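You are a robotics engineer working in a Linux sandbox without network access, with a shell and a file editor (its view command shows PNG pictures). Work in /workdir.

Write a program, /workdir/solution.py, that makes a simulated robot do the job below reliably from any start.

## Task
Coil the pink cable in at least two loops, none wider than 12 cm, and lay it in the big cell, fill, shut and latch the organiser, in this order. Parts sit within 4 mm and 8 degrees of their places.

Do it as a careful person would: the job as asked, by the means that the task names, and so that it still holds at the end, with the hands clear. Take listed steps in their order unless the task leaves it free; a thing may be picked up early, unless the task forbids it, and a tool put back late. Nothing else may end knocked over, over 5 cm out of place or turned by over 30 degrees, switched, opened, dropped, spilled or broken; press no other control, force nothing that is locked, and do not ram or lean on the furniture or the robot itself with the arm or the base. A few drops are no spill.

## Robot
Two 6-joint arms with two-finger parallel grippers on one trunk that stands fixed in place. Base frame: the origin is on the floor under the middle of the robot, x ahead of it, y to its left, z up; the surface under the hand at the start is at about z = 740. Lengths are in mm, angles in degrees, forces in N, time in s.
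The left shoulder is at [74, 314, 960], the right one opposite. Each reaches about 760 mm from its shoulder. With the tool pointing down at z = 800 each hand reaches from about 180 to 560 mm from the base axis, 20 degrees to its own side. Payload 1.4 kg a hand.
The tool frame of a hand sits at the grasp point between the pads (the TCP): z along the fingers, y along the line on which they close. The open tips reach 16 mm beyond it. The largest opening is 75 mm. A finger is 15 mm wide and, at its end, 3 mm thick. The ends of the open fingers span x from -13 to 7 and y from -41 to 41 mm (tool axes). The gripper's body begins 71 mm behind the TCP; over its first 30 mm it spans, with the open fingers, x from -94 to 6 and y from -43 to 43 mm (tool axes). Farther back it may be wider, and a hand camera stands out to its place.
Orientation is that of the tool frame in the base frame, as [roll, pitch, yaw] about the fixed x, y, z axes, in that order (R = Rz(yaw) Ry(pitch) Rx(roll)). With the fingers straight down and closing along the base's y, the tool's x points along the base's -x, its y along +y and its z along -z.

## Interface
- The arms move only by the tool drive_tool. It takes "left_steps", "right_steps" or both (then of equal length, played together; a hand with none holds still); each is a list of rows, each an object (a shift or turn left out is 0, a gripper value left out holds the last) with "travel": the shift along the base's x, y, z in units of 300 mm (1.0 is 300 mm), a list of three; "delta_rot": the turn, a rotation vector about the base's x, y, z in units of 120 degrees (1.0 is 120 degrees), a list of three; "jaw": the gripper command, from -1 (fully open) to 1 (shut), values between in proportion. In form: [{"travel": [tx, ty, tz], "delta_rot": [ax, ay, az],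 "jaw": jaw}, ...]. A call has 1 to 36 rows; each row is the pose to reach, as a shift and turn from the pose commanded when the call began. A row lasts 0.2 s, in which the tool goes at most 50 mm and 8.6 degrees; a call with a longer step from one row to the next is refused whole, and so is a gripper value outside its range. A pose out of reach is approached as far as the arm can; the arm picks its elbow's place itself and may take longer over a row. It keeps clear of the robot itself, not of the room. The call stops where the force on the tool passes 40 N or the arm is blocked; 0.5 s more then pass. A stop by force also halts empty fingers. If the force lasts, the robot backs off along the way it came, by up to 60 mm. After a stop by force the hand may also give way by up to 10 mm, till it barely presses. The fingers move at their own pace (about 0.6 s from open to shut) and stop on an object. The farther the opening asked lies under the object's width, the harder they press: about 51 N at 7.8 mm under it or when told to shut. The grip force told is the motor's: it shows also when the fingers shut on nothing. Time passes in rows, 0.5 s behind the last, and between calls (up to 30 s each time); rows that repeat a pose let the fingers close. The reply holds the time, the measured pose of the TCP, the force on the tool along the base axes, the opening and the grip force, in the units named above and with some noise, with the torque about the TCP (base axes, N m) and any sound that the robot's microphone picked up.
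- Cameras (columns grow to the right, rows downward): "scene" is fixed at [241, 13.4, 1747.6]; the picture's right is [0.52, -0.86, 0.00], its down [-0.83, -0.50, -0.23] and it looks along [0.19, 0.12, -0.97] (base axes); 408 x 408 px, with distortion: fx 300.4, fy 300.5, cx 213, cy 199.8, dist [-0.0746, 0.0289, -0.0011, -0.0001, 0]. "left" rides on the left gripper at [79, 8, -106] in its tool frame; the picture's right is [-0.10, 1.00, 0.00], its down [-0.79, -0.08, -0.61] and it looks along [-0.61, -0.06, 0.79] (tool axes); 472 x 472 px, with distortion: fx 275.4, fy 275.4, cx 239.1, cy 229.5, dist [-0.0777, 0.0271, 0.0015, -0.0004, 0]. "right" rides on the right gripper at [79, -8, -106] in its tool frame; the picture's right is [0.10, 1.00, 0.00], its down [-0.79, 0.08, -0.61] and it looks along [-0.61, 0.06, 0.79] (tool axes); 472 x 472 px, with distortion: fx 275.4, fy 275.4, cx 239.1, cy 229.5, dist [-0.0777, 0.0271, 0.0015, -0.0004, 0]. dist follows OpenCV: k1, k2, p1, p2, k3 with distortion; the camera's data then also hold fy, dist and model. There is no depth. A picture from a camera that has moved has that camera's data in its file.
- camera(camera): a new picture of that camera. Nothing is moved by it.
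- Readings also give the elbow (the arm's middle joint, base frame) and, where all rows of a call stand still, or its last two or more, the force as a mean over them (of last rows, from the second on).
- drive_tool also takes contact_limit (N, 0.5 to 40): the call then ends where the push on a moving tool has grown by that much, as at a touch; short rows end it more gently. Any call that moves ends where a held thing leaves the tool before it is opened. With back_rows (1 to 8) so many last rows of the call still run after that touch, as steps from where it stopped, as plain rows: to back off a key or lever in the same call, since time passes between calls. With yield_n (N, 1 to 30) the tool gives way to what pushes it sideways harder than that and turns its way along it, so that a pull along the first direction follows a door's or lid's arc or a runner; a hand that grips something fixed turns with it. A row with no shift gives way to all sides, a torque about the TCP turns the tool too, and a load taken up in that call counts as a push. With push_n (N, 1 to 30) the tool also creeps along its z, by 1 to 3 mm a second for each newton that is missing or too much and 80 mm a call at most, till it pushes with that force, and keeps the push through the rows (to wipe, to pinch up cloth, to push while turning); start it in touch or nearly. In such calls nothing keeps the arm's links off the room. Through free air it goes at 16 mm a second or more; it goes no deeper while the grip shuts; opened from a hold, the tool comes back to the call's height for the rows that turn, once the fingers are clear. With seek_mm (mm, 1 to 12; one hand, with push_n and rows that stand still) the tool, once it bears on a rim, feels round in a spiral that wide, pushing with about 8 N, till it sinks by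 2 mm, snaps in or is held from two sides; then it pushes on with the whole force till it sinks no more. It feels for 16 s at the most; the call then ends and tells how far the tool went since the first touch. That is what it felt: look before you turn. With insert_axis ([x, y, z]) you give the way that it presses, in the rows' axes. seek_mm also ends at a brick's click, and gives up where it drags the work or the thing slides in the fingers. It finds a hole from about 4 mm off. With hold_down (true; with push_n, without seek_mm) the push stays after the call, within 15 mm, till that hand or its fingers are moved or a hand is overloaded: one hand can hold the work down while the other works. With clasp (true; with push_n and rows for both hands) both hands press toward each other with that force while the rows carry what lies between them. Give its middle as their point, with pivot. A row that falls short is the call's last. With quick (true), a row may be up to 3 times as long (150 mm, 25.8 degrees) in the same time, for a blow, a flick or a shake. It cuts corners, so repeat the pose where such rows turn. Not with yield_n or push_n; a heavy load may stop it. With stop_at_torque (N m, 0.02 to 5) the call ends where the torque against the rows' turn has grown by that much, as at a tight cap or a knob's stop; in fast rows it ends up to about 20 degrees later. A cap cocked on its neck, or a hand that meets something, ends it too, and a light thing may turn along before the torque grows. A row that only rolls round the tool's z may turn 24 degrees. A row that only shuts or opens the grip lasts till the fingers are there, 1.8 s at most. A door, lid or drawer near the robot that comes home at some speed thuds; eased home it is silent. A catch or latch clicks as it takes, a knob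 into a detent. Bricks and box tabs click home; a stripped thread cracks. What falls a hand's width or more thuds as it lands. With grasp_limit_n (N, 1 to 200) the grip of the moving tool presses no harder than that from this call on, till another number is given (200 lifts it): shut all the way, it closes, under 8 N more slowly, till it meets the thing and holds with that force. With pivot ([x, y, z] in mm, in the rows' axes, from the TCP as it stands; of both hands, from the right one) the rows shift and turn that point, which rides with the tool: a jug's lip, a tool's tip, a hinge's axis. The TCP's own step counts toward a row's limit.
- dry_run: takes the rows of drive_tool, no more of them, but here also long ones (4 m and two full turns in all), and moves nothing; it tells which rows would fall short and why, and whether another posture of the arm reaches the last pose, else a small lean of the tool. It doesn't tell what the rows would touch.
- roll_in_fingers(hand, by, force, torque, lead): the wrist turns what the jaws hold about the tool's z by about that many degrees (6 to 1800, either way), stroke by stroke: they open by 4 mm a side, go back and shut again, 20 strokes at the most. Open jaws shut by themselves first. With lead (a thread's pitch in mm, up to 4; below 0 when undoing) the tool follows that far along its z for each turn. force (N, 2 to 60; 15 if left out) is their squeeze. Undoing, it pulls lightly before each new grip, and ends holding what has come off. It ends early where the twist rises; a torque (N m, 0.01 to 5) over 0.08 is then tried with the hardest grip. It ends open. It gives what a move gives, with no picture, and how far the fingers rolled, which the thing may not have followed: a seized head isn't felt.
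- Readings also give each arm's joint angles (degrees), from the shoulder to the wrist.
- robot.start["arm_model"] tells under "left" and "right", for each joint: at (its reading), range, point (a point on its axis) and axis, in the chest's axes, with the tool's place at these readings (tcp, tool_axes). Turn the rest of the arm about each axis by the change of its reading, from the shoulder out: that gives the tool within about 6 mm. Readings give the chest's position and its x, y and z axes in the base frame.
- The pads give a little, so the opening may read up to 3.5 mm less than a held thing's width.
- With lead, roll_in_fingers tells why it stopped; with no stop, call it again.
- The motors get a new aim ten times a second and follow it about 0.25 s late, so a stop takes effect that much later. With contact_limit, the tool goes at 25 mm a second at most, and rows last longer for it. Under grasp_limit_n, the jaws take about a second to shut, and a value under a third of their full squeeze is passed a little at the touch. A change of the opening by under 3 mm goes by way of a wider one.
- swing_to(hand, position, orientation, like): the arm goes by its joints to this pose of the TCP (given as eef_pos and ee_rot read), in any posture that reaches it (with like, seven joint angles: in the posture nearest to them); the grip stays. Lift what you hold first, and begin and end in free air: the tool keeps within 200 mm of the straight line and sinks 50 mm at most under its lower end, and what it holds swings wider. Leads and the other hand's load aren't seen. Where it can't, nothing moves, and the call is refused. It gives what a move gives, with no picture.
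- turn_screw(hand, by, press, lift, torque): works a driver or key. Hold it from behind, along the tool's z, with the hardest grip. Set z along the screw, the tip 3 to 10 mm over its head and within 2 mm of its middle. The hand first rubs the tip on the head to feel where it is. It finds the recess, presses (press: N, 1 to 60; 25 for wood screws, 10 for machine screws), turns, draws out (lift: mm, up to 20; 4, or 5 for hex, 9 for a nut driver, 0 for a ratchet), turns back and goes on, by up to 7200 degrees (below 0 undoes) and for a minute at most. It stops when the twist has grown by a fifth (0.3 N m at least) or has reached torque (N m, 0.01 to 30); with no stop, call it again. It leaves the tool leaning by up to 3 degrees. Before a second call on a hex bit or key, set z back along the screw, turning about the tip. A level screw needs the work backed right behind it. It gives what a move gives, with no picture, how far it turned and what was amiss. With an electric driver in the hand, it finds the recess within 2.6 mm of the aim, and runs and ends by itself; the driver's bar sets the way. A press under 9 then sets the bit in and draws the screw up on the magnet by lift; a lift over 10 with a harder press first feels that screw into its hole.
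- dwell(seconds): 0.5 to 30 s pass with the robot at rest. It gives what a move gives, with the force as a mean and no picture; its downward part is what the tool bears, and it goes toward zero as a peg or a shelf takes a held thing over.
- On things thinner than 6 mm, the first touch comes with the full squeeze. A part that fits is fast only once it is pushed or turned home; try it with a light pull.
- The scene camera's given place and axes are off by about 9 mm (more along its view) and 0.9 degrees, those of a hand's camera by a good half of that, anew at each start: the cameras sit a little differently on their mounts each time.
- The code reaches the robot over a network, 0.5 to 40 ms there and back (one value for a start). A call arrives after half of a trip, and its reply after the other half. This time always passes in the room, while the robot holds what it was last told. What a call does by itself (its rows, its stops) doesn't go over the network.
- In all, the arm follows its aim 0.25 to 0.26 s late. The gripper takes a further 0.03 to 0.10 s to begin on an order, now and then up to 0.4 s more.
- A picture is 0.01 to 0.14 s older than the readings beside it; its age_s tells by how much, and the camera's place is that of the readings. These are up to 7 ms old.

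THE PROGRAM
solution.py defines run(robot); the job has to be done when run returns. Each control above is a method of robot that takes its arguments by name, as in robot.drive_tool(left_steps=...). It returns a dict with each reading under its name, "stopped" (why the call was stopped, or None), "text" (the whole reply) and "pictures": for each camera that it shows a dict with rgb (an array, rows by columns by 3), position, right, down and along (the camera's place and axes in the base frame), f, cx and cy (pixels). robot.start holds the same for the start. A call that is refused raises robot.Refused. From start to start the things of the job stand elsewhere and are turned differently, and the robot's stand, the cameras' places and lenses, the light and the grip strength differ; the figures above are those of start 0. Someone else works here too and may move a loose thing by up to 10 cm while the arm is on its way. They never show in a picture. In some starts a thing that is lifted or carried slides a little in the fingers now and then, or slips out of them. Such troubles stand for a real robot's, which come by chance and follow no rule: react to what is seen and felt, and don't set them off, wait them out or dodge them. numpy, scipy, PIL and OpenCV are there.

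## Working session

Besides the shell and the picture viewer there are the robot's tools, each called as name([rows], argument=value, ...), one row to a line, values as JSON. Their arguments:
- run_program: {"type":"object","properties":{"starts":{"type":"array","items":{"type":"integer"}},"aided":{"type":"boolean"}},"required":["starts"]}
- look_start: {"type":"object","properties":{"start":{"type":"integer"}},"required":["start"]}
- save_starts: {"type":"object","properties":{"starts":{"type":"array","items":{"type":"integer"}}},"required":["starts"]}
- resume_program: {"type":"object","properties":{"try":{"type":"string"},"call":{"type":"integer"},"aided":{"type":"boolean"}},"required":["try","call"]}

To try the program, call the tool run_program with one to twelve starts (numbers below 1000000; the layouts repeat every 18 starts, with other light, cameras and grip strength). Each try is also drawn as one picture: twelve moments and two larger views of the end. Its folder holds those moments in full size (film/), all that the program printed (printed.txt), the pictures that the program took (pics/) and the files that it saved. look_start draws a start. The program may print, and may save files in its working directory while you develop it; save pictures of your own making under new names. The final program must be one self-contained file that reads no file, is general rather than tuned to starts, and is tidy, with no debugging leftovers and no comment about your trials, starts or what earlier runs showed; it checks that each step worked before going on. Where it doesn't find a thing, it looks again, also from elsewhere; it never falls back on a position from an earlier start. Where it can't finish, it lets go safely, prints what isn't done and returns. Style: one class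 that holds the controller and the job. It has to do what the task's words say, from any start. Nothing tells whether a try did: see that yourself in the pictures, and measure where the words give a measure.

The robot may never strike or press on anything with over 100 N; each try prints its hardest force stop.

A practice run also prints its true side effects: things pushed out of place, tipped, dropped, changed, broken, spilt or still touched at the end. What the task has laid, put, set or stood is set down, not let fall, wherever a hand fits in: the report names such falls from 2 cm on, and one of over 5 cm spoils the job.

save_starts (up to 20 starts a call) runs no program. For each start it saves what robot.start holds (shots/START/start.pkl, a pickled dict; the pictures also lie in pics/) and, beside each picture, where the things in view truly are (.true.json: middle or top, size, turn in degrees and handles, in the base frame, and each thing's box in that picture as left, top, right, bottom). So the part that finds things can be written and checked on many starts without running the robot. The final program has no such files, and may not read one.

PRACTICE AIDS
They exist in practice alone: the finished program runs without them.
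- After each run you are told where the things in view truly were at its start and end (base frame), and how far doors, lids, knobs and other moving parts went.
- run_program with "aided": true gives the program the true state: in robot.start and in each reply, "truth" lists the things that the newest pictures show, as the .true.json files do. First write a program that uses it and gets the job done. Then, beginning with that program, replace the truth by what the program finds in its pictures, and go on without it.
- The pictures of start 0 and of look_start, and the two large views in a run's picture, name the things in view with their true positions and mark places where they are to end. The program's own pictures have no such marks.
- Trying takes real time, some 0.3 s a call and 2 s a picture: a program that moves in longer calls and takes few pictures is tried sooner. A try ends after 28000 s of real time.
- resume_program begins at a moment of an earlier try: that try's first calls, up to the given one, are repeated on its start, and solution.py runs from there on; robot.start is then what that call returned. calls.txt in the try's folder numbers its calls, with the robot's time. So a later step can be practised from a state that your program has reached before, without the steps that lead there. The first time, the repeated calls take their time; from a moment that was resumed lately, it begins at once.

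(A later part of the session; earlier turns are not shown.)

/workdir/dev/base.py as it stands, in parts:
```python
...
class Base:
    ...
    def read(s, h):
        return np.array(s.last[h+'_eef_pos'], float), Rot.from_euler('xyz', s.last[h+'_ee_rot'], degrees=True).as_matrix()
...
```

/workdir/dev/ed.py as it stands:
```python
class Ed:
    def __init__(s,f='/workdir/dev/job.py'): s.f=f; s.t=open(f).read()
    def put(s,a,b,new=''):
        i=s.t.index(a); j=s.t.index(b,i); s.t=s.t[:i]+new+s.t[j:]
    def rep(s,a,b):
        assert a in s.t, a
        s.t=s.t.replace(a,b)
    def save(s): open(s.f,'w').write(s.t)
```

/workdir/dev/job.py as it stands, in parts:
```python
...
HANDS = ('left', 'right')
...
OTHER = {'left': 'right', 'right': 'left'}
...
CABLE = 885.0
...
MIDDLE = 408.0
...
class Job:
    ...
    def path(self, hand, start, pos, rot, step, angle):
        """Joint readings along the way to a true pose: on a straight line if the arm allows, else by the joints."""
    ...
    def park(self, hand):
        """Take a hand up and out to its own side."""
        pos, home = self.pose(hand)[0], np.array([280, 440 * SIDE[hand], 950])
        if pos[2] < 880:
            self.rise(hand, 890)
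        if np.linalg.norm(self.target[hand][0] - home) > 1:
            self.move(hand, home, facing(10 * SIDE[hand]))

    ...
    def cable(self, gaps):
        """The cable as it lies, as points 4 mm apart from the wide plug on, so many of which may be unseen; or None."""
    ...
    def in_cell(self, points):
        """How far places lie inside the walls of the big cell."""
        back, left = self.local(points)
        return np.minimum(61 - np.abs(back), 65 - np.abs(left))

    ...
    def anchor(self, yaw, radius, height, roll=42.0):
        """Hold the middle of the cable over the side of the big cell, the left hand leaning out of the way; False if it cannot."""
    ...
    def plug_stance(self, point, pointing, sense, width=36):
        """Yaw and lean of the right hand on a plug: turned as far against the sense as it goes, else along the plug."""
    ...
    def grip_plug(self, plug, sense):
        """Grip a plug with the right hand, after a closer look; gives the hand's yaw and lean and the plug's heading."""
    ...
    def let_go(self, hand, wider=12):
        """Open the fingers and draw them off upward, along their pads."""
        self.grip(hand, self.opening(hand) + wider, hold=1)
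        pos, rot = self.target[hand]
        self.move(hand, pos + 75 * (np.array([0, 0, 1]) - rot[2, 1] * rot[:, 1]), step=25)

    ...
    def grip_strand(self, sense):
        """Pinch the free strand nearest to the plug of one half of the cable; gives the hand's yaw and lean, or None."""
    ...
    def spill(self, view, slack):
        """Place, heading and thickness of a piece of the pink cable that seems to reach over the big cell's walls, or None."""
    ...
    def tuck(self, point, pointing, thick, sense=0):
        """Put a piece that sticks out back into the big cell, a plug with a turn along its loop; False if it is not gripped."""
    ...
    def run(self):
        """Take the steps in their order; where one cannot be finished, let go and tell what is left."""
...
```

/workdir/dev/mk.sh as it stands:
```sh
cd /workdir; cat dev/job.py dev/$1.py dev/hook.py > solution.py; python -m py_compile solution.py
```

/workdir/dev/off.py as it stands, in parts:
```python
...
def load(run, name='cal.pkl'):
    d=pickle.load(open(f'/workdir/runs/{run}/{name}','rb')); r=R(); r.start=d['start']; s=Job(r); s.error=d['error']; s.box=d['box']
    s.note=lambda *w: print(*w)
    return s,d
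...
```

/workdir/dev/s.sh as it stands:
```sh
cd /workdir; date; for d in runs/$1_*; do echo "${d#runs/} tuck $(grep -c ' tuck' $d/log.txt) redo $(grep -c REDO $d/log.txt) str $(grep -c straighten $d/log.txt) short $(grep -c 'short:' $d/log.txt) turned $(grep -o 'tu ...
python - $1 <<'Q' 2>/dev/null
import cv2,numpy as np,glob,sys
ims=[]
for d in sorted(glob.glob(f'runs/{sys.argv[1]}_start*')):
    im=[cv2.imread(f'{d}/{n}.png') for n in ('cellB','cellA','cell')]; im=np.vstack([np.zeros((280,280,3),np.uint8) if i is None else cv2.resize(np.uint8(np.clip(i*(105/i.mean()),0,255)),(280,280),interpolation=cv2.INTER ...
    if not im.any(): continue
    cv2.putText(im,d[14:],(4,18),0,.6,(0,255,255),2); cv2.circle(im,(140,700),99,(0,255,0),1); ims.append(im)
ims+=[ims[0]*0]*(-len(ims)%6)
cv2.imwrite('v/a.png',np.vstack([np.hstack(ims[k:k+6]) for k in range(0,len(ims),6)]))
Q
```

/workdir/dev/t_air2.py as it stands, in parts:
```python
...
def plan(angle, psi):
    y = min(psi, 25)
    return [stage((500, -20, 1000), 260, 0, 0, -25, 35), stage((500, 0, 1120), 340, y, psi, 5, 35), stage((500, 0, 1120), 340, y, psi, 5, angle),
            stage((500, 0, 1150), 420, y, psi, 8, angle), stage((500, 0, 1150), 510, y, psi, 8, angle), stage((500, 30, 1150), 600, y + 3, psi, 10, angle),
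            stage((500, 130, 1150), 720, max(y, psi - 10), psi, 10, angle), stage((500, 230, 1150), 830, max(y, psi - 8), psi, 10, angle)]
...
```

```bash
cd /workdir; cat > v/e78.py <<'Q'
import sys; sys.path.insert(0,'/workdir/dev')
from ed import Ed
e=Ed()
# both ends tell where the middle is
e.rep("""pointing + 180, CABLE)
                line = cells + origin
                lost = (pink < 0.25) & (line[:, 0] > 205)
                ends = [other for other in plugs if other[0] is not point and np.linalg.norm(other[0] - line[-1]) < 45]
""","""pointing + 180, CABLE + 75)
                arrived = [(np.linalg.norm(cells[200:] + origin - other[0], axis=1) < 20, other) for other in plugs]
                ends = [(203 + at.argmax(), other) for at, other in arrived if at.any() and other[0] is not point]
                count = ends[0][0] if ends else TRACED // 4
                line, pink = cells[:count] + origin, pink[:count]
                lost = (pink < 0.25) & (line[:, 0] > 205)
""")
e.rep("whole and ends[0][2] - width","whole and ends[0][1][2] - width")
e.rep("round(width), lost.sum(), len(ends))","round(width), lost.sum(), len(ends), 4 * len(line))")
e.rep("CABLE = 885.0\n","CABLE = 885.0\nTRACED = 876                        # how long the cable looks from plug to plug\n")
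e.rep("""        wanted = int(MIDDLE / 4)
        near = sorted(range(wanted - 70, wanted + 25), key=lambda k: abs(k - wanted))
        misses, fetches""","""        misses, fetches""")
e.rep("""            grip = final = None
            if misses < 2:""","""            surplus = int(np.clip(0.85 * (len(line) - TRACED / 4), 0, 15))      # where it hangs in the air it looks longer
            wanted = int(MIDDLE / 4) + surplus
            near = sorted(range(wanted - 70, wanted + 25), key=lambda k: abs(k - wanted - 0.3))
            grip = final = None
            if misses < 2:""")
e.rep("return 4.0 * k","return 4.0 * (k - surplus)")
# either hand may put a piece back
e.rep("for depth in (8, 5, 2):","for depth in (8, 5, 2, 0.5):")
def hands(a,b):
    i=e.t.index(a); j=e.t.index(b,i); e.t=e.t[:i]+e.t[i:j].replace("['right']","[hand]").replace("'right'","hand")+e.t[j:]
hands("    def plug_stance(","    def let_go(")
hands("    def tuck(","    def wipe(")
e.rep("def plug_stance(self, point, pointing, sense, width=36):","def plug_stance(self, point, pointing, sense, width, hand='right'):")
e.rep("Yaw and lean of the right hand on a plug","Yaw and lean of a hand on a plug")
e.rep("def grip_plug(self, plug, sense):","def grip_plug(self, plug, sense, hand='right'):")
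e.rep("Grip a plug with the right hand, after","Grip a plug, after")
e.rep("self.plug_stance(point, pointing, sense, 38)","self.plug_stance(point, pointing, sense, 38, hand)")
e.rep("def tuck(self, point, pointing, thick, sense=0):","def tuck(self, point, pointing, thick, sense=0, hand='right'):")
e.rep("self.grip_plug((point, pointing, thick), sense)","self.grip_plug((point, pointing, thick), sense, hand)")
e.rep("self.plug_stance(point, pointing, sense, 27)\n            grip = grip and","self.plug_stance(point, pointing, sense, 27, hand)\n            grip = grip and")
e.rep("""            self.tuck(*plug, sense)
""","""            if not self.tuck(*plug, sense) and attempt and self.in_cell(plug[0]) > -60:
                return True         # it is put right when both hands are free
""")
e.rep("""                    self.park('left')
                    pinch = spill[2] and attempt % 3 < 2 or self.in_cell(spill[0]) < -22
                    if not (pinch and self.tuck(*spill)) and not self.wipe(spill[0]) and not pinch:
                        self.tuck(*spill)
""","""                    pinch = spill[2] and attempt % 3 < 2 or self.in_cell(spill[0]) < -22
                    if not (pinch and self.put_back(spill)) and not self.wipe(spill[0]) and not pinch:
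                        self.put_back(spill)
""")
e.rep("""    def wipe(self, point):""","""    def put_back(self, piece):
        \"\"\"Tuck a piece in with whichever hand can grip it; False if neither can.\"\"\"
        for hand in HANDS[::-1]:
            self.park(OTHER[hand])
            if self.tuck(*piece, hand=hand):
                return True
        return False

    def wipe(self, point):""")
# a short half gets more room beside the wall
e.rep("self.anchor(plan['anchor'][0], plan['aside'], plan['anchor'][2])","self.anchor(plan['anchor'][0], max(plan['aside'] - max(205 - length, 0), -15), plan['anchor'][2])")
e.save()
Q
python v/e78.py; python dev/names.py dev/job.py 2>&1 | grep -v unused | head; grep -h "turn round" runs/07[67]*/log.txt | awk '{print $4}' | sort -n | head -12 | tr '\n' ' '
cat > v/q80.py <<'Q'
exec(open('v/q79.py').read().split("    out=[]")[0]+"""
    it=iter(views); s.look=lambda *a,**k: next(it,(0,None))[1]; s.relocate=lambda v:True; s.plot=lambda *a:None; N=[]; s.note=lambda *a:N.append(a[-3:])
    line=s.cable(13); sur=int(np.clip(0.85*(len(line)-TRACED/4),0,15)); kk=np.linalg.norm(line-gp,axis=1).argmin()
    return run,int(run.split('start')[1])%18,N,sur*4,'A would be',true+4*(102+sur-kk)
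  except Exception as e: return run,99,repr(e)[:60]
"""+"runs="+open('v/q79.py').read().split("\nruns=")[1])
Q
timeout 60 python v/q80.py; python - <<'Q'
import sys; sys.path.insert(0,'/workdir/dev')
from off import *
s,d=load('077_start154','state.pkl'); s.box=np.array([334.,147,13.5])
for p,h in (((424.4,125.8,765.5),-53),((429.2,118,763),-58)): print([s.plug_stance(np.array(p),h,-1,38,k) for k in HANDS])
Q
```

```text
no attr {'save', 'heard', 'show', 'keep', 'note', 'spy', 'plot'}
153 168 196 202 206 221 225 226 227 229 229 229 076_start126 0 [(1, 1, 876)] 0 A would be 410.0
077_start144 0 [(0, 1, 876)] 0 A would be 411.0
076_start127 1 [(0, 1, 876)] 0 A would be 403.0
077_start145 1 [(0, 1, 872)] 0 A would be 398.0
076_start128 2 [(0, 1, 860)] 0 A would be 414.5
077_start146 2 [(0, 1, 872)] 0 A would be 411.0
076_start129 3 [(1, 1, 892)] 12 A would be 380.0
077_start147 3 [(0, 1, 916)] 32 A would be 377.5
074_start93 3 [(0, 1, 904)] 20 A would be 402.0
076_start130 4 [(0, 1, 864)] 0 A would be 407.0
077_start148 4 [(0, 1, 868)] 0 A would be 402.0
077_start149 5 [(1, 1, 916)] 32 A would be 397.5
075_start113 5 [(2, 1, 916)] 32 A would be 408.5
077_start150 6 [(0, 1, 876)] 0 A would be 397.0
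076_start133 7 [(0, 1, 880)] 0 A would be 404.0
077_start151 7 [(0, 1, 884)] 4 A would be 411.0
076_start134 8 [(0, 1, 876)] 0 A would be 401.5
077_start152 8 [(0, 1, 876)] 0 A would be 392.0
076_start135 9 [(1, 1, 880)] 0 A would be 390.5
077_start153 9 [(0, 1, 888)] 8 A would be 394.0
077_start154 10 [(1, 1, 880)] 0 A would be 399.5
076_start137 11 [(0, 1, 876)] 0 A would be 399.5
077_start155 11 [(0, 1, 880)] 0 A would be 394.0
076_start138 12 [(0, 1, 876)] 0 A would be 396.0
074_start102 12 [(0, 1, 876)] 0 A would be 397.0
075_start122 14 [(0, 1, 872)] 0 A would be 406.5
076_start141 15 [(0, 1, 872)] 0 A would be 408.0
075_start124 16 [(0, 1, 880)] 0 A would be 406.5
076_start143 17 [(0, 1, 868)] 0 A would be 405.0
[(-52.999999999999986, 0, -52.999999999999986), (113.0, 36, 127.0)]
[None, None]
```

```bash
cd /workdir; cat > v/e79.py <<'Q'
import sys; sys.path.insert(0,'/workdir/dev')
from ed import Ed
e=Ed()
e.rep("""            elif stroke % 4 == 3:
                stance = self.grip_strand(sense)
""","""            elif stroke % 4 == 2:       # shifting the middle shifts an end that cannot be gripped where it lies
                self.anchor(plan['anchor'][0], *((-30, 45) if stroke < 4 else (30, 70)))
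            elif stroke % 4 == 3:
                stance = self.grip_strand(sense)
""")
e.rep("""        self.anchor(24, 32, 12, 12)
""","""        for radius in (32, 18):     # the last bit of the way presses the loops together
            self.anchor(24, radius, 12, 12)
""")
e.save()
Q
python v/e79.py; cp dev/job.py dev/job_078.py; sh dev/mk.sh t_f
```

```text
(no output)
```

run_program(starts=[156,157,158,159,160,161,162,163,164,165,166,167])

```text
start 156: the program ran to its end; ended at 717 s after 541 calls; force stops 1, the hardest at 40 N; side effects: none; picture: runs/078_start156/film.png
truly, at the start (base frame, mm): pink cable middle [331.0, -89.0, 742.0]; big cell top [292.0, 122.0, 742.0], turned -55.0 degrees; guest cable organiser middle [272.0, 149.0, 753.0], turned -55.0 degrees; strapped white cable middle [261.0, 222.0, 752.0], turned -55.0 degrees; strapped white cable middle [278.0, 376.0, 750.0], turned -138.0 degrees; organiser lid middle [380.0, 224.0, 751.0], turned to 188.4 degrees (shut 0.0, open 200.0); left organiser latch middle [408.0, 312.0, 743.0], turned to 88.0 degrees (shut 0.0, open 110.0); small pink plug middle [487.0, -80.0, 743.0], turned -112.0 degrees; wide pink plug middle [509.0, -24.0, 744.0], turned -112.0 degrees; leaflet middle [663.0, 98.0, 873.0], turned -87.0 degrees
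truly, at the end (base frame, mm): pink cable middle [334.0, 113.0, 750.0]; big cell top [338.0, 122.0, 742.0], turned -63.0 degrees; guest cable organiser middle [321.0, 151.0, 753.0], turned -63.0 degrees; strapped white cable middle [319.0, 224.0, 752.0], turned -63.0 degrees; strapped white cable middle [264.0, 195.0, 752.0], turned -61.0 degrees; left organiser latch middle [238.0, 171.0, 764.0], turned to 0.0 degrees (shut 0.0, open 110.0); organiser lid middle [323.0, 151.0, 773.0], turned to -0.0 degrees (shut 0.0, open 200.0); small pink plug middle [395.0, 115.0, 747.0], turned -44.0 degrees; wide pink plug middle [365.0, 84.0, 759.0], turned 163.0 degrees; right organiser latch middle [290.0, 71.0, 764.0], turned to 0.0 degrees (shut 0.0, open 110.0)
truly, parts that move: organiser lid turns from 0 (shut) to 200 (open) degrees: 188.4 at the start, -0 to 188.9 on the way, -0 at the end; left organiser latch turns from 0 (shut) to 110 (open) degrees: 88 at the start, 0 to 88.6 on the way, 0 at the end; right organiser latch turns from 0 (shut) to 110 (open) degrees: 88 at the start, -0 to 88.6 on the way, 0 at the end

start 157: the program ran to its end; ended at 563 s after 417 calls; force stops 0; side effects: none; picture: runs/078_start157/film.png
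truly, at the start (base frame, mm): pink cable middle [277.0, -136.0, 742.0]; big cell top [363.0, 90.0, 742.0], turned -100.0 degrees; guest cable organiser middle [366.0, 123.0, 753.0], turned -100.0 degrees; strapped white cable middle [410.0, 183.0, 752.0], turned -100.0 degrees; strapped white cable middle [439.0, 411.0, 750.0], turned 117.0 degrees; small pink plug middle [364.0, -117.0, 743.0], turned -127.0 degrees; wide pink plug middle [401.0, -70.0, 744.0], turned -127.0 degrees; organiser lid middle [497.0, 101.0, 751.0], turned to 188.4 degrees (shut 0.0, open 200.0)
truly, at the end (base frame, mm): pink cable middle [390.0, 37.0, 751.0]; big cell top [401.0, 45.0, 742.0], turned -103.0 degrees; guest cable organiser middle [406.0, 78.0, 753.0], turned -103.0 degrees; strapped white cable middle [452.0, 138.0, 752.0], turned -102.0 degrees; strapped white cable middle [390.0, 151.0, 752.0], turned -103.0 degrees; left organiser latch middle [357.0, 147.0, 764.0], turned to 0.0 degrees (shut 0.0, open 110.0); organiser lid middle [408.0, 78.0, 773.0], turned to -0.0 degrees (shut 0.0, open 200.0); right organiser latch middle [331.0, 38.0, 764.0], turned to 0.0 degrees (shut 0.0, open 110.0)
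truly, parts that move: organiser lid turns from 0 (shut) to 200 (open) degrees: 188.4 at the start, -0 to 188.4 on the way, -0 at the end; left organiser latch turns from 0 (shut) to 110 (open) degrees: 88 at the start, -0 to 88.5 on the way, 0 at the end; right organiser latch turns from 0 (shut) to 110 (open) degrees: 88 at the start, -0 to 88.5 on the way, 0 at the end

start 158: the program ran to its end; ended at 577 s after 460 calls; force stops 0; side effects: none; picture: runs/078_start158/film.png
truly, at the start (base frame, mm): pink cable middle [286.0, -313.0, 742.0]; big cell top [257.0, -89.0, 742.0], turned -94.0 degrees; guest cable organiser middle [257.0, -56.0, 753.0], turned -94.0 degrees; strapped white cable middle [295.0, 8.0, 752.0], turned -94.0 degrees; strapped white cable middle [378.0, 288.0, 750.0], turned 118.0 degrees; wide pink plug middle [380.0, -243.0, 744.0], turned -87.0 degrees; small pink plug middle [384.0, -303.0, 743.0], turned -87.0 degrees; organiser lid middle [389.0, -65.0, 751.0], turned to 188.4 degrees (shut 0.0, open 200.0); leaflet middle [657.0, -172.0, 873.0], turned -100.0 degrees
truly, at the end (base frame, mm): pink cable middle [296.0, -123.0, 749.0]; big cell top [295.0, -86.0, 742.0], turned -89.0 degrees; guest cable organiser middle [293.0, -53.0, 753.0], turned -89.0 degrees; strapped white cable middle [326.0, 13.0, 752.0], turned -90.0 degrees; strapped white cable middle [378.0, 288.0, 750.0], turned 118.0 degrees; wide pink plug middle [354.0, -232.0, 749.0], turned -158.0 degrees
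truly, parts that move: organiser lid turns from 0 (shut) to 200 (open) degrees: 188.4 at the start, 182.1 to 190.7 on the way, 188.4 at the end; left organiser latch turns from 0 (shut) to 110 (open) degrees: 88 at the start, 88 to 88.6 on the way, 88.6 at the end; right organiser latch turns from 0 (shut) to 110 (open) degrees: 88 at the start, 88 to 88.6 on the way, 88.6 at the end
Stopped: the pink cable could not be laid in a loop. Not done: coil the pink cable in the big cell; put the white cable in its cell; shut the lid; close the left latch; close the right latch.

start 159: the program ran to its end; ended at 591 s after 427 calls; force stops 0; side effects: none; picture: runs/078_start159/film.png
truly, at the start (base frame, mm): pink cable middle [292.0, -224.0, 742.0]; big cell top [261.0, 32.0, 742.0], turned -111.0 degrees; guest cable organiser middle [271.0, 63.0, 753.0], turned -111.0 degrees; strapped white cable middle [326.0, 114.0, 752.0], turned -111.0 degrees; strapped white cable middle [340.0, 268.0, 750.0], turned -114.0 degrees; organiser lid middle [394.0, 16.0, 751.0], turned to 188.4 degrees (shut 0.0, open 200.0); wide pink plug middle [455.0, -205.0, 744.0], turned -94.0 degrees; small pink plug middle [450.0, -265.0, 743.0], turned -94.0 degrees; leaflet middle [650.0, 174.0, 873.0], turned -87.0 degrees
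truly, at the end (base frame, mm): pink cable middle [319.0, -27.0, 751.0]; big cell top [322.0, -11.0, 742.0], turned -121.0 degrees; guest cable organiser middle [337.0, 18.0, 753.0], turned -121.0 degrees; strapped white cable middle [400.0, 61.0, 752.0], turned -120.0 degrees; strapped white cable middle [344.0, 90.0, 752.0], turned -118.0 degrees; left organiser latch middle [311.0, 99.0, 764.0], turned to 0.0 degrees (shut 0.0, open 110.0)
truly, parts that move: organiser lid turns from 0 (shut) to 200 (open) degrees: 188.4 at the start, -0 to 190.5 on the way, -0 at the end; right organiser latch turns from 0 (shut) to 110 (open) degrees: 88 at the start, 0 to 88.8 on the way, 0 at the end; left organiser latch turns from 0 (shut) to 110 (open) degrees: 88 at the start, -0 to 88.5 on the way, 0 at the end

start 160: the program ran to its end; ended at 685 s after 506 calls; force stops 1, the hardest at 40 N; side effects: none; picture: runs/078_start160/film.png
truly, at the start (base frame, mm): pink cable middle [296.0, -277.0, 742.0]; big cell top [277.0, -73.0, 742.0], turned -86.0 degrees; guest cable organiser middle [273.0, -39.0, 753.0], turned -86.0 degrees; strapped white cable middle [302.0, 29.0, 752.0], turned -86.0 degrees; strapped white cable middle [394.0, 203.0, 750.0], turned 96.0 degrees; organiser lid middle [405.0, -31.0, 751.0], turned to 188.4 degrees (shut 0.0, open 200.0); small pink plug middle [443.0, -235.0, 743.0], turned -107.0 degrees; wide pink plug middle [461.0, -178.0, 744.0], turned -107.0 degrees; leaflet middle [674.0, -143.0, 873.0], turned -79.0 degrees
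truly, at the end (base frame, mm): pink cable middle [291.0, -77.0, 753.0]; big cell top [302.0, -71.0, 742.0], turned -86.0 degrees; guest cable organiser middle [298.0, -38.0, 753.0], turned -86.0 degrees; strapped white cable middle [327.0, 30.0, 752.0], turned -86.0 degrees; strapped white cable middle [394.0, 203.0, 750.0], turned 96.0 degrees; wide pink plug middle [272.0, -109.0, 754.0], turned 69.0 degrees
truly, parts that move: organiser lid turns from 0 (shut) to 200 (open) degrees: 188.4 at the start, 186.5 to 188.4 on the way, 188.4 at the end; left organiser latch turns from 0 (shut) to 110 (open) degrees: 88 at the start, 88 to 88.6 on the way, 88.6 at the end; right organiser latch turns from 0 (shut) to 110 (open) degrees: 88 at the start, 88 to 88.6 on the way, 88.6 at the end
Stopped: the pink cable does not lie coiled in the big cell. Not done: coil the pink cable in the big cell; put the white cable in its cell; shut the lid; close the left latch; close the right latch.

start 161: the program ran to its end; ended at 511 s after 374 calls; force stops 0; side effects: none; picture: runs/078_start161/film.png
truly, at the start (base frame, mm): pink cable middle [342.0, -210.0, 742.0]; big cell top [306.0, 34.0, 742.0], turned -86.0 degrees; guest cable organiser middle [302.0, 67.0, 753.0], turned -86.0 degrees; strapped white cable middle [331.0, 136.0, 752.0], turned -86.0 degrees; strapped white cable middle [389.0, 298.0, 750.0], turned 56.0 degrees; organiser lid middle [434.0, 76.0, 751.0], turned to 188.4 degrees (shut 0.0, open 200.0); small pink plug middle [478.0, -299.0, 743.0], turned -113.0 degrees; leaflet middle [694.0, -37.0, 873.0], turned -86.0 degrees
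truly, at the end (base frame, mm): pink cable middle [348.0, -10.0, 750.0]; big cell top [343.0, -7.0, 742.0], turned -91.0 degrees; guest cable organiser middle [342.0, 27.0, 753.0], turned -91.0 degrees; strapped white cable middle [374.0, 92.0, 752.0], turned -91.0 degrees; strapped white cable middle [311.0, 94.0, 752.0], turned -90.0 degrees; left organiser latch middle [279.0, 83.0, 764.0], turned to 0.0 degrees (shut 0.0, open 110.0); wide pink plug middle [333.0, -61.0, 752.0], turned 121.0 degrees
truly, parts that move: organiser lid turns from 0 (shut) to 200 (open) degrees: 188.4 at the start, -0 to 188.4 on the way, -0 at the end; left organiser latch turns from 0 (shut) to 110 (open) degrees: 88 at the start, -0 to 88.5 on the way, 0 at the end; right organiser latch turns from 0 (shut) to 110 (open) degrees: 88 at the start, -0 to 88.5 on the way, 0 at the end

start 162: the program ran to its end; ended at 545 s after 412 calls; force stops 0; side effects: none; picture: runs/078_start162/film.png
truly, at the start (base frame, mm): pink cable middle [443.0, -170.0, 742.0]; big cell top [400.0, 95.0, 742.0], turned -81.0 degrees; guest cable organiser middle [393.0, 128.0, 753.0], turned -81.0 degrees; strapped white cable middle [416.0, 199.0, 752.0], turned -81.0 degrees; strapped white cable middle [454.0, 375.0, 750.0], turned -124.0 degrees; organiser lid middle [524.0, 148.0, 751.0], turned to 188.4 degrees (shut 0.0, open 200.0); wide pink plug middle [600.0, -126.0, 744.0], turned -85.0 degrees; small pink plug middle [605.0, -185.0, 743.0], turned -85.0 degrees
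truly, at the end (base frame, mm): pink cable middle [440.0, 51.0, 747.0]; big cell top [439.0, 56.0, 742.0], turned -85.0 degrees; guest cable organiser middle [434.0, 89.0, 753.0], turned -85.0 degrees; strapped white cable middle [459.0, 158.0, 752.0], turned -85.0 degrees; strapped white cable middle [397.0, 155.0, 752.0], turned -84.0 degrees; left organiser latch middle [365.0, 139.0, 764.0], turned to 0.0 degrees (shut 0.0, open 110.0); organiser lid middle [436.0, 89.0, 773.0], turned to -0.0 degrees (shut 0.0, open 200.0); small pink plug middle [489.0, 91.0, 745.0], turned -13.0 degrees
truly, parts that move: organiser lid turns from 0 (shut) to 200 (open) degrees: 188.4 at the start, -0 to 188.4 on the way, -0 at the end; left organiser latch turns from 0 (shut) to 110 (open) degrees: 88 at the start, -0 to 88.5 on the way, 0 at the end; right organiser latch turns from 0 (shut) to 110 (open) degrees: 88 at the start, -0 to 88.5 on the way, 0 at the end

start 163: the program ran to its end; ended at 563 s after 431 calls; force stops 0; side effects: none; picture: runs/078_start163/film.png
truly, at the start (base frame, mm): pink cable middle [320.0, -256.0, 742.0]; big cell top [299.0, 6.0, 742.0], turned -104.0 degrees; guest cable organiser middle [305.0, 39.0, 753.0], turned -104.0 degrees; strapped white cable middle [353.0, 96.0, 752.0], turned -104.0 degrees; strapped white cable middle [335.0, 234.0, 750.0], turned -178.0 degrees; organiser lid middle [433.0, 7.0, 751.0], turned to 188.4 degrees (shut 0.0, open 200.0); wide pink plug middle [483.0, -261.0, 744.0], turned -102.0 degrees; small pink plug middle [470.0, -319.0, 743.0], turned -102.0 degrees; leaflet middle [631.0, -44.0, 873.0], turned -94.0 degrees
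truly, at the end (base frame, mm): pink cable middle [330.0, -44.0, 750.0]; big cell top [330.0, -34.0, 742.0], turned -107.0 degrees; guest cable organiser middle [338.0, -1.0, 753.0], turned -107.0 degrees; strapped white cable middle [388.0, 54.0, 752.0], turned -107.0 degrees; strapped white cable middle [327.0, 72.0, 752.0], turned -107.0 degrees; left organiser latch middle [293.0, 71.0, 764.0], turned to 0.0 degrees (shut 0.0, open 110.0); wide pink plug middle [287.0, -77.0, 753.0], turned 95.0 degrees; right organiser latch middle [261.0, -37.0, 764.0], turned to 0.0 degrees (shut 0.0, open 110.0)
truly, parts that move: organiser lid turns from 0 (shut) to 200 (open) degrees: 188.4 at the start, -0 to 188.4 on the way, -0 at the end; right organiser latch turns from 0 (shut) to 110 (open) degrees: 88 at the start, -0 to 88.6 on the way, 0 at the end; left organiser latch turns from 0 (shut) to 110 (open) degrees: 88 at the start, -0 to 88.4 on the way, 0 at the end

start 164: the program ran to its end; ended at 595 s after 448 calls; force stops 0; side effects: none; picture: runs/078_start164/film.png
truly, at the start (base frame, mm): pink cable middle [352.0, -336.0, 742.0]; big cell top [382.0, 11.0, 742.0], turned -81.0 degrees; guest cable organiser middle [375.0, 43.0, 753.0], turned -81.0 degrees; strapped white cable middle [397.0, 115.0, 752.0], turned -81.0 degrees; strapped white cable middle [335.0, 274.0, 750.0], turned -89.0 degrees; wide pink plug middle [490.0, -249.0, 744.0], turned -68.0 degrees; organiser lid middle [505.0, 65.0, 751.0], turned to 188.4 degrees (shut 0.0, open 200.0); small pink plug middle [512.0, -305.0, 743.0], turned -68.0 degrees; leaflet middle [709.0, -5.0, 873.0], turned -105.0 degrees
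truly, at the end (base frame, mm): pink cable middle [404.0, -9.0, 748.0]; big cell top [406.0, -4.0, 742.0], turned -83.0 degrees; guest cable organiser middle [400.0, 29.0, 753.0], turned -83.0 degrees; strapped white cable middle [424.0, 99.0, 752.0], turned -83.0 degrees; strapped white cable middle [361.0, 92.0, 752.0], turned -80.0 degrees; left organiser latch middle [330.0, 77.0, 764.0], turned to 0.0 degrees (shut 0.0, open 110.0); wide pink plug middle [394.0, -63.0, 751.0], turned 107.0 degrees; right organiser latch middle [343.0, -34.0, 764.0], turned to 0.0 degrees (shut 0.0, open 110.0)
truly, parts that move: organiser lid turns from 0 (shut) to 200 (open) degrees: 188.4 at the start, -0 to 188.4 on the way, -0 at the end; left organiser latch turns from 0 (shut) to 110 (open) degrees: 88 at the start, -0 to 88.5 on the way, 0 at the end; right organiser latch turns from 0 (shut) to 110 (open) degrees: 88 at the start, -0 to 88.5 on the way, 0 at the end

start 165: the program ran to its end; ended at 613 s after 445 calls; force stops 0; side effects: none; picture: runs/078_start165/film.png
truly, at the start (base frame, mm): pink cable middle [344.0, -246.0, 742.0]; big cell top [265.0, 21.0, 742.0], turned -114.0 degrees; guest cable organiser middle [277.0, 52.0, 753.0], turned -114.0 degrees; strapped white cable middle [335.0, 100.0, 752.0], turned -114.0 degrees; strapped white cable middle [334.0, 297.0, 750.0], turned -69.0 degrees; organiser lid middle [398.0, -2.0, 751.0], turned to 188.4 degrees (shut 0.0, open 200.0); right organiser latch middle [442.0, -83.0, 743.0], turned to 88.0 degrees (shut 0.0, open 110.0); wide pink plug middle [473.0, -145.0, 744.0], turned -63.0 degrees; small pink plug middle [500.0, -199.0, 743.0], turned -63.0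 degrees; leaflet middle [677.0, 85.0, 873.0], turned -100.0 degrees
truly, at the end (base frame, mm): pink cable middle [342.0, -39.0, 752.0]; big cell top [348.0, -33.0, 742.0], turned -109.0 degrees; guest cable organiser middle [357.0, -1.0, 753.0], turned -109.0 degrees; strapped white cable middle [408.0, 52.0, 752.0], turned -109.0 degrees; strapped white cable middle [348.0, 73.0, 752.0], turned -108.0 degrees; left organiser latch middle [314.0, 73.0, 764.0], turned to 0.0 degrees (shut 0.0, open 110.0); wide pink plug middle [308.0, -49.0, 747.0], turned 73.0 degrees
truly, parts that move: organiser lid turns from 0 (shut) to 200 (open) degrees: 188.4 at the start, -0 to 188.5 on the way, -0 at the end; right organiser latch turns from 0 (shut) to 110 (open) degrees: 88 at the start, 0 to 88.7 on the way, 0 at the end; left organiser latch turns from 0 (shut) to 110 (open) degrees: 88 at the start, -0 to 88.5 on the way, 0 at the end

start 166: the program ran to its end; ended at 548 s after 409 calls; force stops 0; side effects: none; picture: runs/078_start166/film.png
truly, at the start (base frame, mm): pink cable middle [302.0, -409.0, 742.0]; big cell top [332.0, -38.0, 742.0], turned -90.0 degrees; guest cable organiser middle [330.0, -5.0, 753.0], turned -90.0 degrees; strapped white cable middle [363.0, 62.0, 752.0], turned -90.0 degrees; strapped white cable middle [431.0, 209.0, 750.0], turned 94.0 degrees; organiser lid middle [462.0, -4.0, 751.0], turned to 188.4 degrees (shut 0.0, open 200.0); wide pink plug middle [448.0, -336.0, 744.0], turned -74.0 degrees; small pink plug middle [464.0, -394.0, 743.0], turned -74.0 degrees; leaflet middle [710.0, -20.0, 873.0], turned -85.0 degrees
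truly, at the end (base frame, mm): pink cable middle [369.0, -98.0, 748.0]; big cell top [377.0, -88.0, 742.0], turned -92.0 degrees; guest cable organiser middle [376.0, -55.0, 753.0], turned -92.0 degrees; strapped white cable middle [410.0, 13.0, 752.0], turned -91.0 degrees; strapped white cable middle [346.0, 12.0, 752.0], turned -92.0 degrees; wide pink plug middle [345.0, -139.0, 751.0], turned 113.0 degrees; right organiser latch middle [311.0, -109.0, 764.0], turned to 0.0 degrees (shut 0.0, open 110.0); organiser lid middle [378.0, -55.0, 773.0], turned to -0.0 degrees (shut 0.0, open 200.0)
truly, parts that move: organiser lid turns from 0 (shut) to 200 (open) degrees: 188.4 at the start, -0 to 188.5 on the way, -0 at the end; left organiser latch turns from 0 (shut) to 110 (open) degrees: 88 at the start, -0 to 88.5 on the way, 0 at the end; right organiser latch turns from 0 (shut) to 110 (open) degrees: 88 at the start, 0 to 88.5 on the way, 0 at the end

start 167: the program ran to its end; ended at 628 s after 463 calls; force stops 0; side effects: none; picture: runs/078_start167/film.png
truly, at the start (base frame, mm): pink cable middle [343.0, -236.0, 742.0]; big cell top [258.0, -6.0, 742.0], turned -67.0 degrees; guest cable organiser middle [243.0, 24.0, 753.0], turned -67.0 degrees; strapped white cable middle [248.0, 99.0, 752.0], turned -67.0 degrees; strapped white cable middle [244.0, 220.0, 750.0], turned -149.0 degrees; organiser lid middle [365.0, 75.0, 751.0], turned to 188.4 degrees (shut 0.0, open 200.0); left organiser latch middle [411.0, 155.0, 743.0], turned to 88.0 degrees (shut 0.0, open 110.0); small pink plug middle [509.0, -220.0, 743.0], turned -103.0 degrees; wide pink plug middle [523.0, -162.0, 744.0], turned -103.0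 degrees; leaflet middle [679.0, 81.0, 873.0], turned -93.0 degrees
truly, at the end (base frame, mm): pink cable middle [330.0, -28.0, 749.0]; big cell top [333.0, -14.0, 742.0], turned -71.0 degrees; guest cable organiser middle [321.0, 17.0, 753.0], turned -71.0 degrees; strapped white cable middle [329.0, 91.0, 752.0], turned -70.0 degrees; strapped white cable middle [269.0, 68.0, 752.0], turned -73.0 degrees; right organiser latch middle [278.0, -57.0, 764.0], turned to 0.0 degrees (shut 0.0, open 110.0); wide pink plug middle [296.0, -41.0, 755.0], turned 64.0 degrees; left organiser latch middle [242.0, 49.0, 764.0], turned to 0.0 degrees (shut 0.0, open 110.0)
truly, parts that move: organiser lid turns from 0 (shut) to 200 (open) degrees: 188.4 at the start, -0 to 188.5 on the way, -0 at the end; left organiser latch turns from 0 (shut) to 110 (open) degrees: 88 at the start, 0 to 88.5 on the way, 0 at the end; right organiser latch turns from 0 (shut) to 110 (open) degrees: 88 at the start, -0 to 88.5 on the way, 0 at the end
```

```bash
cd /workdir; sh dev/s.sh 078; grep -v -e sweep -e holds -e ' own ' runs/078_start158/log.txt | cut -c1-125 | awk '/STATE/{f=1} f' | head -70; echo; grep -v -e sweep -e holds -e ' own ' -e relocate runs/078_start160/log.txt | cut -c1-150 | awk '/stroke -1/{f=1} f' | head -48
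```

```text
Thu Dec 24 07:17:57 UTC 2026
078_start156 tuck 2 redo 0 str 0 short 7 turned 266 257  534.0 711.9 DONE
078_start157 tuck 0 redo 0 str 1 short 0 turned 251 276  432.6 559.2 DONE
078_start158 tuck 0 redo 0 str 3 short 5 turned 258 147   565.5 FAILED the pink cable could not be laid in a loop
078_start159 tuck 0 redo 0 str 0 short 0 turned 259 250  470.5 587.7 DONE
078_start160 tuck 15 redo 0 str 1 short 3 turned 247 101 268   681.5 FAILED the pink cable does not lie coiled in the big cell
078_start161 tuck 0 redo 0 str 0 short 0 turned 263 250  389.1 506.9 DONE
078_start162 tuck 0 redo 0 str 0 short 0 turned 273 238  412.3 541.1 DONE
078_start163 tuck 0 redo 0 str 0 short 0 turned 257 251  427.6 559.8 DONE
078_start164 tuck 1 redo 0 str 0 short 0 turned 264 263  447.7 590.8 DONE
078_start165 tuck 0 redo 0 str 1 short 0 turned 263 244  490.1 608.9 DONE
078_start166 tuck 0 redo 0 str 0 short 0 turned 257 241  411.8 544.0 DONE
078_start167 tuck 0 redo 0 str 0 short 1 turned 261 282  466.1 624.1 DONE
224.5 STATE {'lengths': {-1: 408.0, 1: 447.0}}
237.7 tail 40 [ 133. -246.] -62 yaw -62 0 30 1.2 bend -105
243.3 taut 456 447
261.9 tail 100 [ -23. -312.] -31 yaw -31 0 30 1.2 bend 43
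266.8 taut 454 451
285.6 tail 164 [ -25. -256.] -67 yaw -67 0 30 1.2 bend 45
289.4 taut 454 449
294.8 turn round 285 194 165 15 36 88
303.2 relocate 18 164 [-0.1  0.9  0.1] 8.0
305.2 traced -14 [ 7.3 -7.5] 0.9555555555555556
314.4 tail 136 [  61. -180.] 90 yaw -90 0 30 0.9 bend 37
314.4 stroke 1 turned 258 can 510
342.3 short: 22 ['row 17 (left hand): the arm was blocked (arm near the other arm); the commanded pose is now the measured on
342.3 relocate 24 236 [-0.3 -2.   0.1] -0.3
342.3 laid -9.0 341
348.5 grip [ 451.3 -225.7  744. ] -66 (-66.33808713244683, 0, -66.33808713244683)
375.4 tail 32 [ 156. -142.] -65 yaw 115 0 30 1.8 bend -112
378.8 taut 384 408
398.6 tail 88 [ 119. -224.] -108 yaw 72 0 30 1.5 bend 102
402.1 taut 366 379
421.7 tail 152 [ 109. -170.] -62 yaw 118 0 30 1.5 bend 103
426.7 taut 369 361
431.9 turn round 212 184 149 10 -11 -54
439.2 short: 29 ['row 9 (left hand): the arm was blocked (arm near the other arm); the commanded pose is now the measured one
439.2 relocate 28 240 [-0.3 -1.6 -0.4] -1.4
440.9 traced -121 [ 30.1 -30.1] 0.6046511627906976
440.9 hook 0.49 [ -3. -14.] -57
440.9 no tail grip 128 [  16.7 -147.2] 9 1.0
446.1 no tail grip 128 [  18.6 -134. ] 6 0.8947368421052632
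449.8 short: 9 ['row 3 (row 3: the arm would meet the other arm; short by 5.0 mm and 3.0 degrees)']
451.4 strand right [ 357.1 -166.6] 0 0.57 [ 357.7 -162.6  745.5]
451.4 grip [ 357.7 -162.6  745.5] 0 None
451.4 straighten None
456.0 strand right [ 343.7 -179.5] -113 0.63 [ 339.1 -177.5  760.5]
456.0 grip strand [ 339.1 -177.5  760.5]
456.0 no room [ 339.1 -177.5  760.5]
466.5 tail 128 [ 45. -94.] -115 yaw 65 24 21 1.5 bend 144
466.5 stroke -1 turned 147 can 291
468.0 turn round 250 170 178 52 65 -83
472.7 short: 72 []
479.2 short: 71 []
479.2 no tail
483.5 strand right [ 295.6 -217.6] 63 0.65 [ 291.3 -215.1  750.5]
483.5 grip strand [ 291.3 -215.1  750.5]
485.8 line up 0 0.78
489.8 caught 6.6
495.7 no tail grip 128 [-83.5 -77.5] 6 0.8947368421052632
498.2 no tail grip 128 [-88.7 -76.3] 7 0.868421052631579
500.8 grip [ 291.9 -214.   744. ] -118 (-111.42882310684013, -24, -118.42882310684013)
510.3 straighten (-111.42882310684013, -24, -111.42882310684013)
525.5 no tail grip 128 [ 21.1 -73.7] 30 1.0
529.6 no tail grip 128 [-39.  -72.3] 6 1.0
533.8 strand right [ 314.5 -267.8] -9 0.76 [ 314.4 -268.8  743. ]
533.8 grip strand [ 314.4 -268.8  743. ]
535.4 line up 0 0.78
541.0 caught 6.6
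546.4 no tail grip 128 [-37.1 -71.9] 6 1.0
548.8 no tail grip 128 [-38.9 -73.9] 7 1.0
551.4 grip [ 313.6 -271.1  744. ] -10 (-9.812342291721166, 0, -9.812342291721166)
558.2 straighten (-9.812342291721166, 0, -9.812342291721187)
565.5 FAILED the pink cable could not be laid in a loop

453.1 stroke -1 turned 101 can 289
454.6 turn round 250 170 175 20 111 -80
467.4 hook 0.57 [-5. 10.] -24
477.3 tail 128 [  14. -145.] 124 yaw 124 0 30 2.0 bend 98
477.3 stroke -1 turned 268 can 469
498.8 laid None 169
505.2 strand right [ 404.3 -142.8] -118 0.48 [ 397.3 -141.9  750.5]
505.2 grip [ 397.3 -141.9  750.5] -118 None
505.2 tuck [ 404.3 -142.8] -118 21 None 75.1
507.8 laid 33.9 164
513.5 strand right [ 388.8 -149. ] -102 0.61 [ 393.8 -148.2  755.5]
513.5 grip [ 393.8 -148.2  755.5] -102 (78.49209783922637, 46, 78.49209783922637)
519.8 tuck [ 387.9 -143.4] -105 15 (78.49209783922637, 46, -101.50790216077363) 6.4
519.8 swing 117 91 -131
530.1 laid -15.3 40
545.0 spill right [-23.3 -21.8 -17.9] [-13.   4.]
547.7 no wipe 180
550.5 strand right [226.1 -56.8] 85 0.41 [226.1 -56.8 775.5]
550.5 tuck [226.1 -56.8 775.5] 85 0 None 75.1
558.9 strand left [226.1 -56.8] 85 0.56 [226.1 -56.8 773. ]
558.9 tuck [226.1 -56.8 773. ] 85 0 None 75.1
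565.4 spill right [-22.6 -21.9 -17.8] [-17.   4.]
568.0 no wipe 180
570.9 strand right [225.8 -59.1] 94 0.38 [224.9 -58.9 798. ]
574.5 line up 0 0.4
578.3 tuck [224.9 -58.9 798. ] 94 0 (-71.72969810631855, -24, -85.72969810631855) 0.0
578.3 swing 82 0 0
585.9 spill right [-22.4 -21.7 -17.4] [-14.   5.]
588.5 no wipe 180
591.4 strand right [226.5 -57.7] 90 0.38 [227.5 -57.5 773. ]
591.4 tuck [227.5 -57.5 773. ] 90 0 None 74.8
599.8 strand left [226.5 -57.7] 90 0.61 [226.5 -57.7 773. ]
599.8 tuck [226.5 -57.7 773. ] 90 0 None 75.1
606.2 spill right [-22.4 -21.6 -17.5] [-15.   3.]
609.0 no wipe 180
611.8 strand right [226.6 -57.5] 90 0.51 [227.6 -57.3 773. ]
611.8 tuck [227.6 -57.3 773. ] 90 0 None 74.8
620.3 strand left [226.6 -57.5] 90 0.61 [226.6 -57.5 773. ]
620.3 tuck [226.6 -57.5 773. ] 90 0 None 75.1
626.7 spill right [-22.4 -21.6 -17.5] [-15.   3.]
629.4 no wipe 180
632.3 strand right [226.6 -56.9] 86 0.54 [227.6 -56.6 773. ]
632.3 tuck [227.6 -56.6 773. ] 86 0 None 74.8
640.6 strand left [226.6 -56.9] 86 0.63 [226.6 -56.9 773. ]
640.6 tuck [226.6 -56.9 773. ] 86 0 None 75.1
647.1 spill right [-22.4 -21.6 -17.5] [-14.   5.]
649.8 no wipe 180
652.6 strand right [226.6 -57.5] 89 0.45 [227.5 -57.3 773. ]
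```

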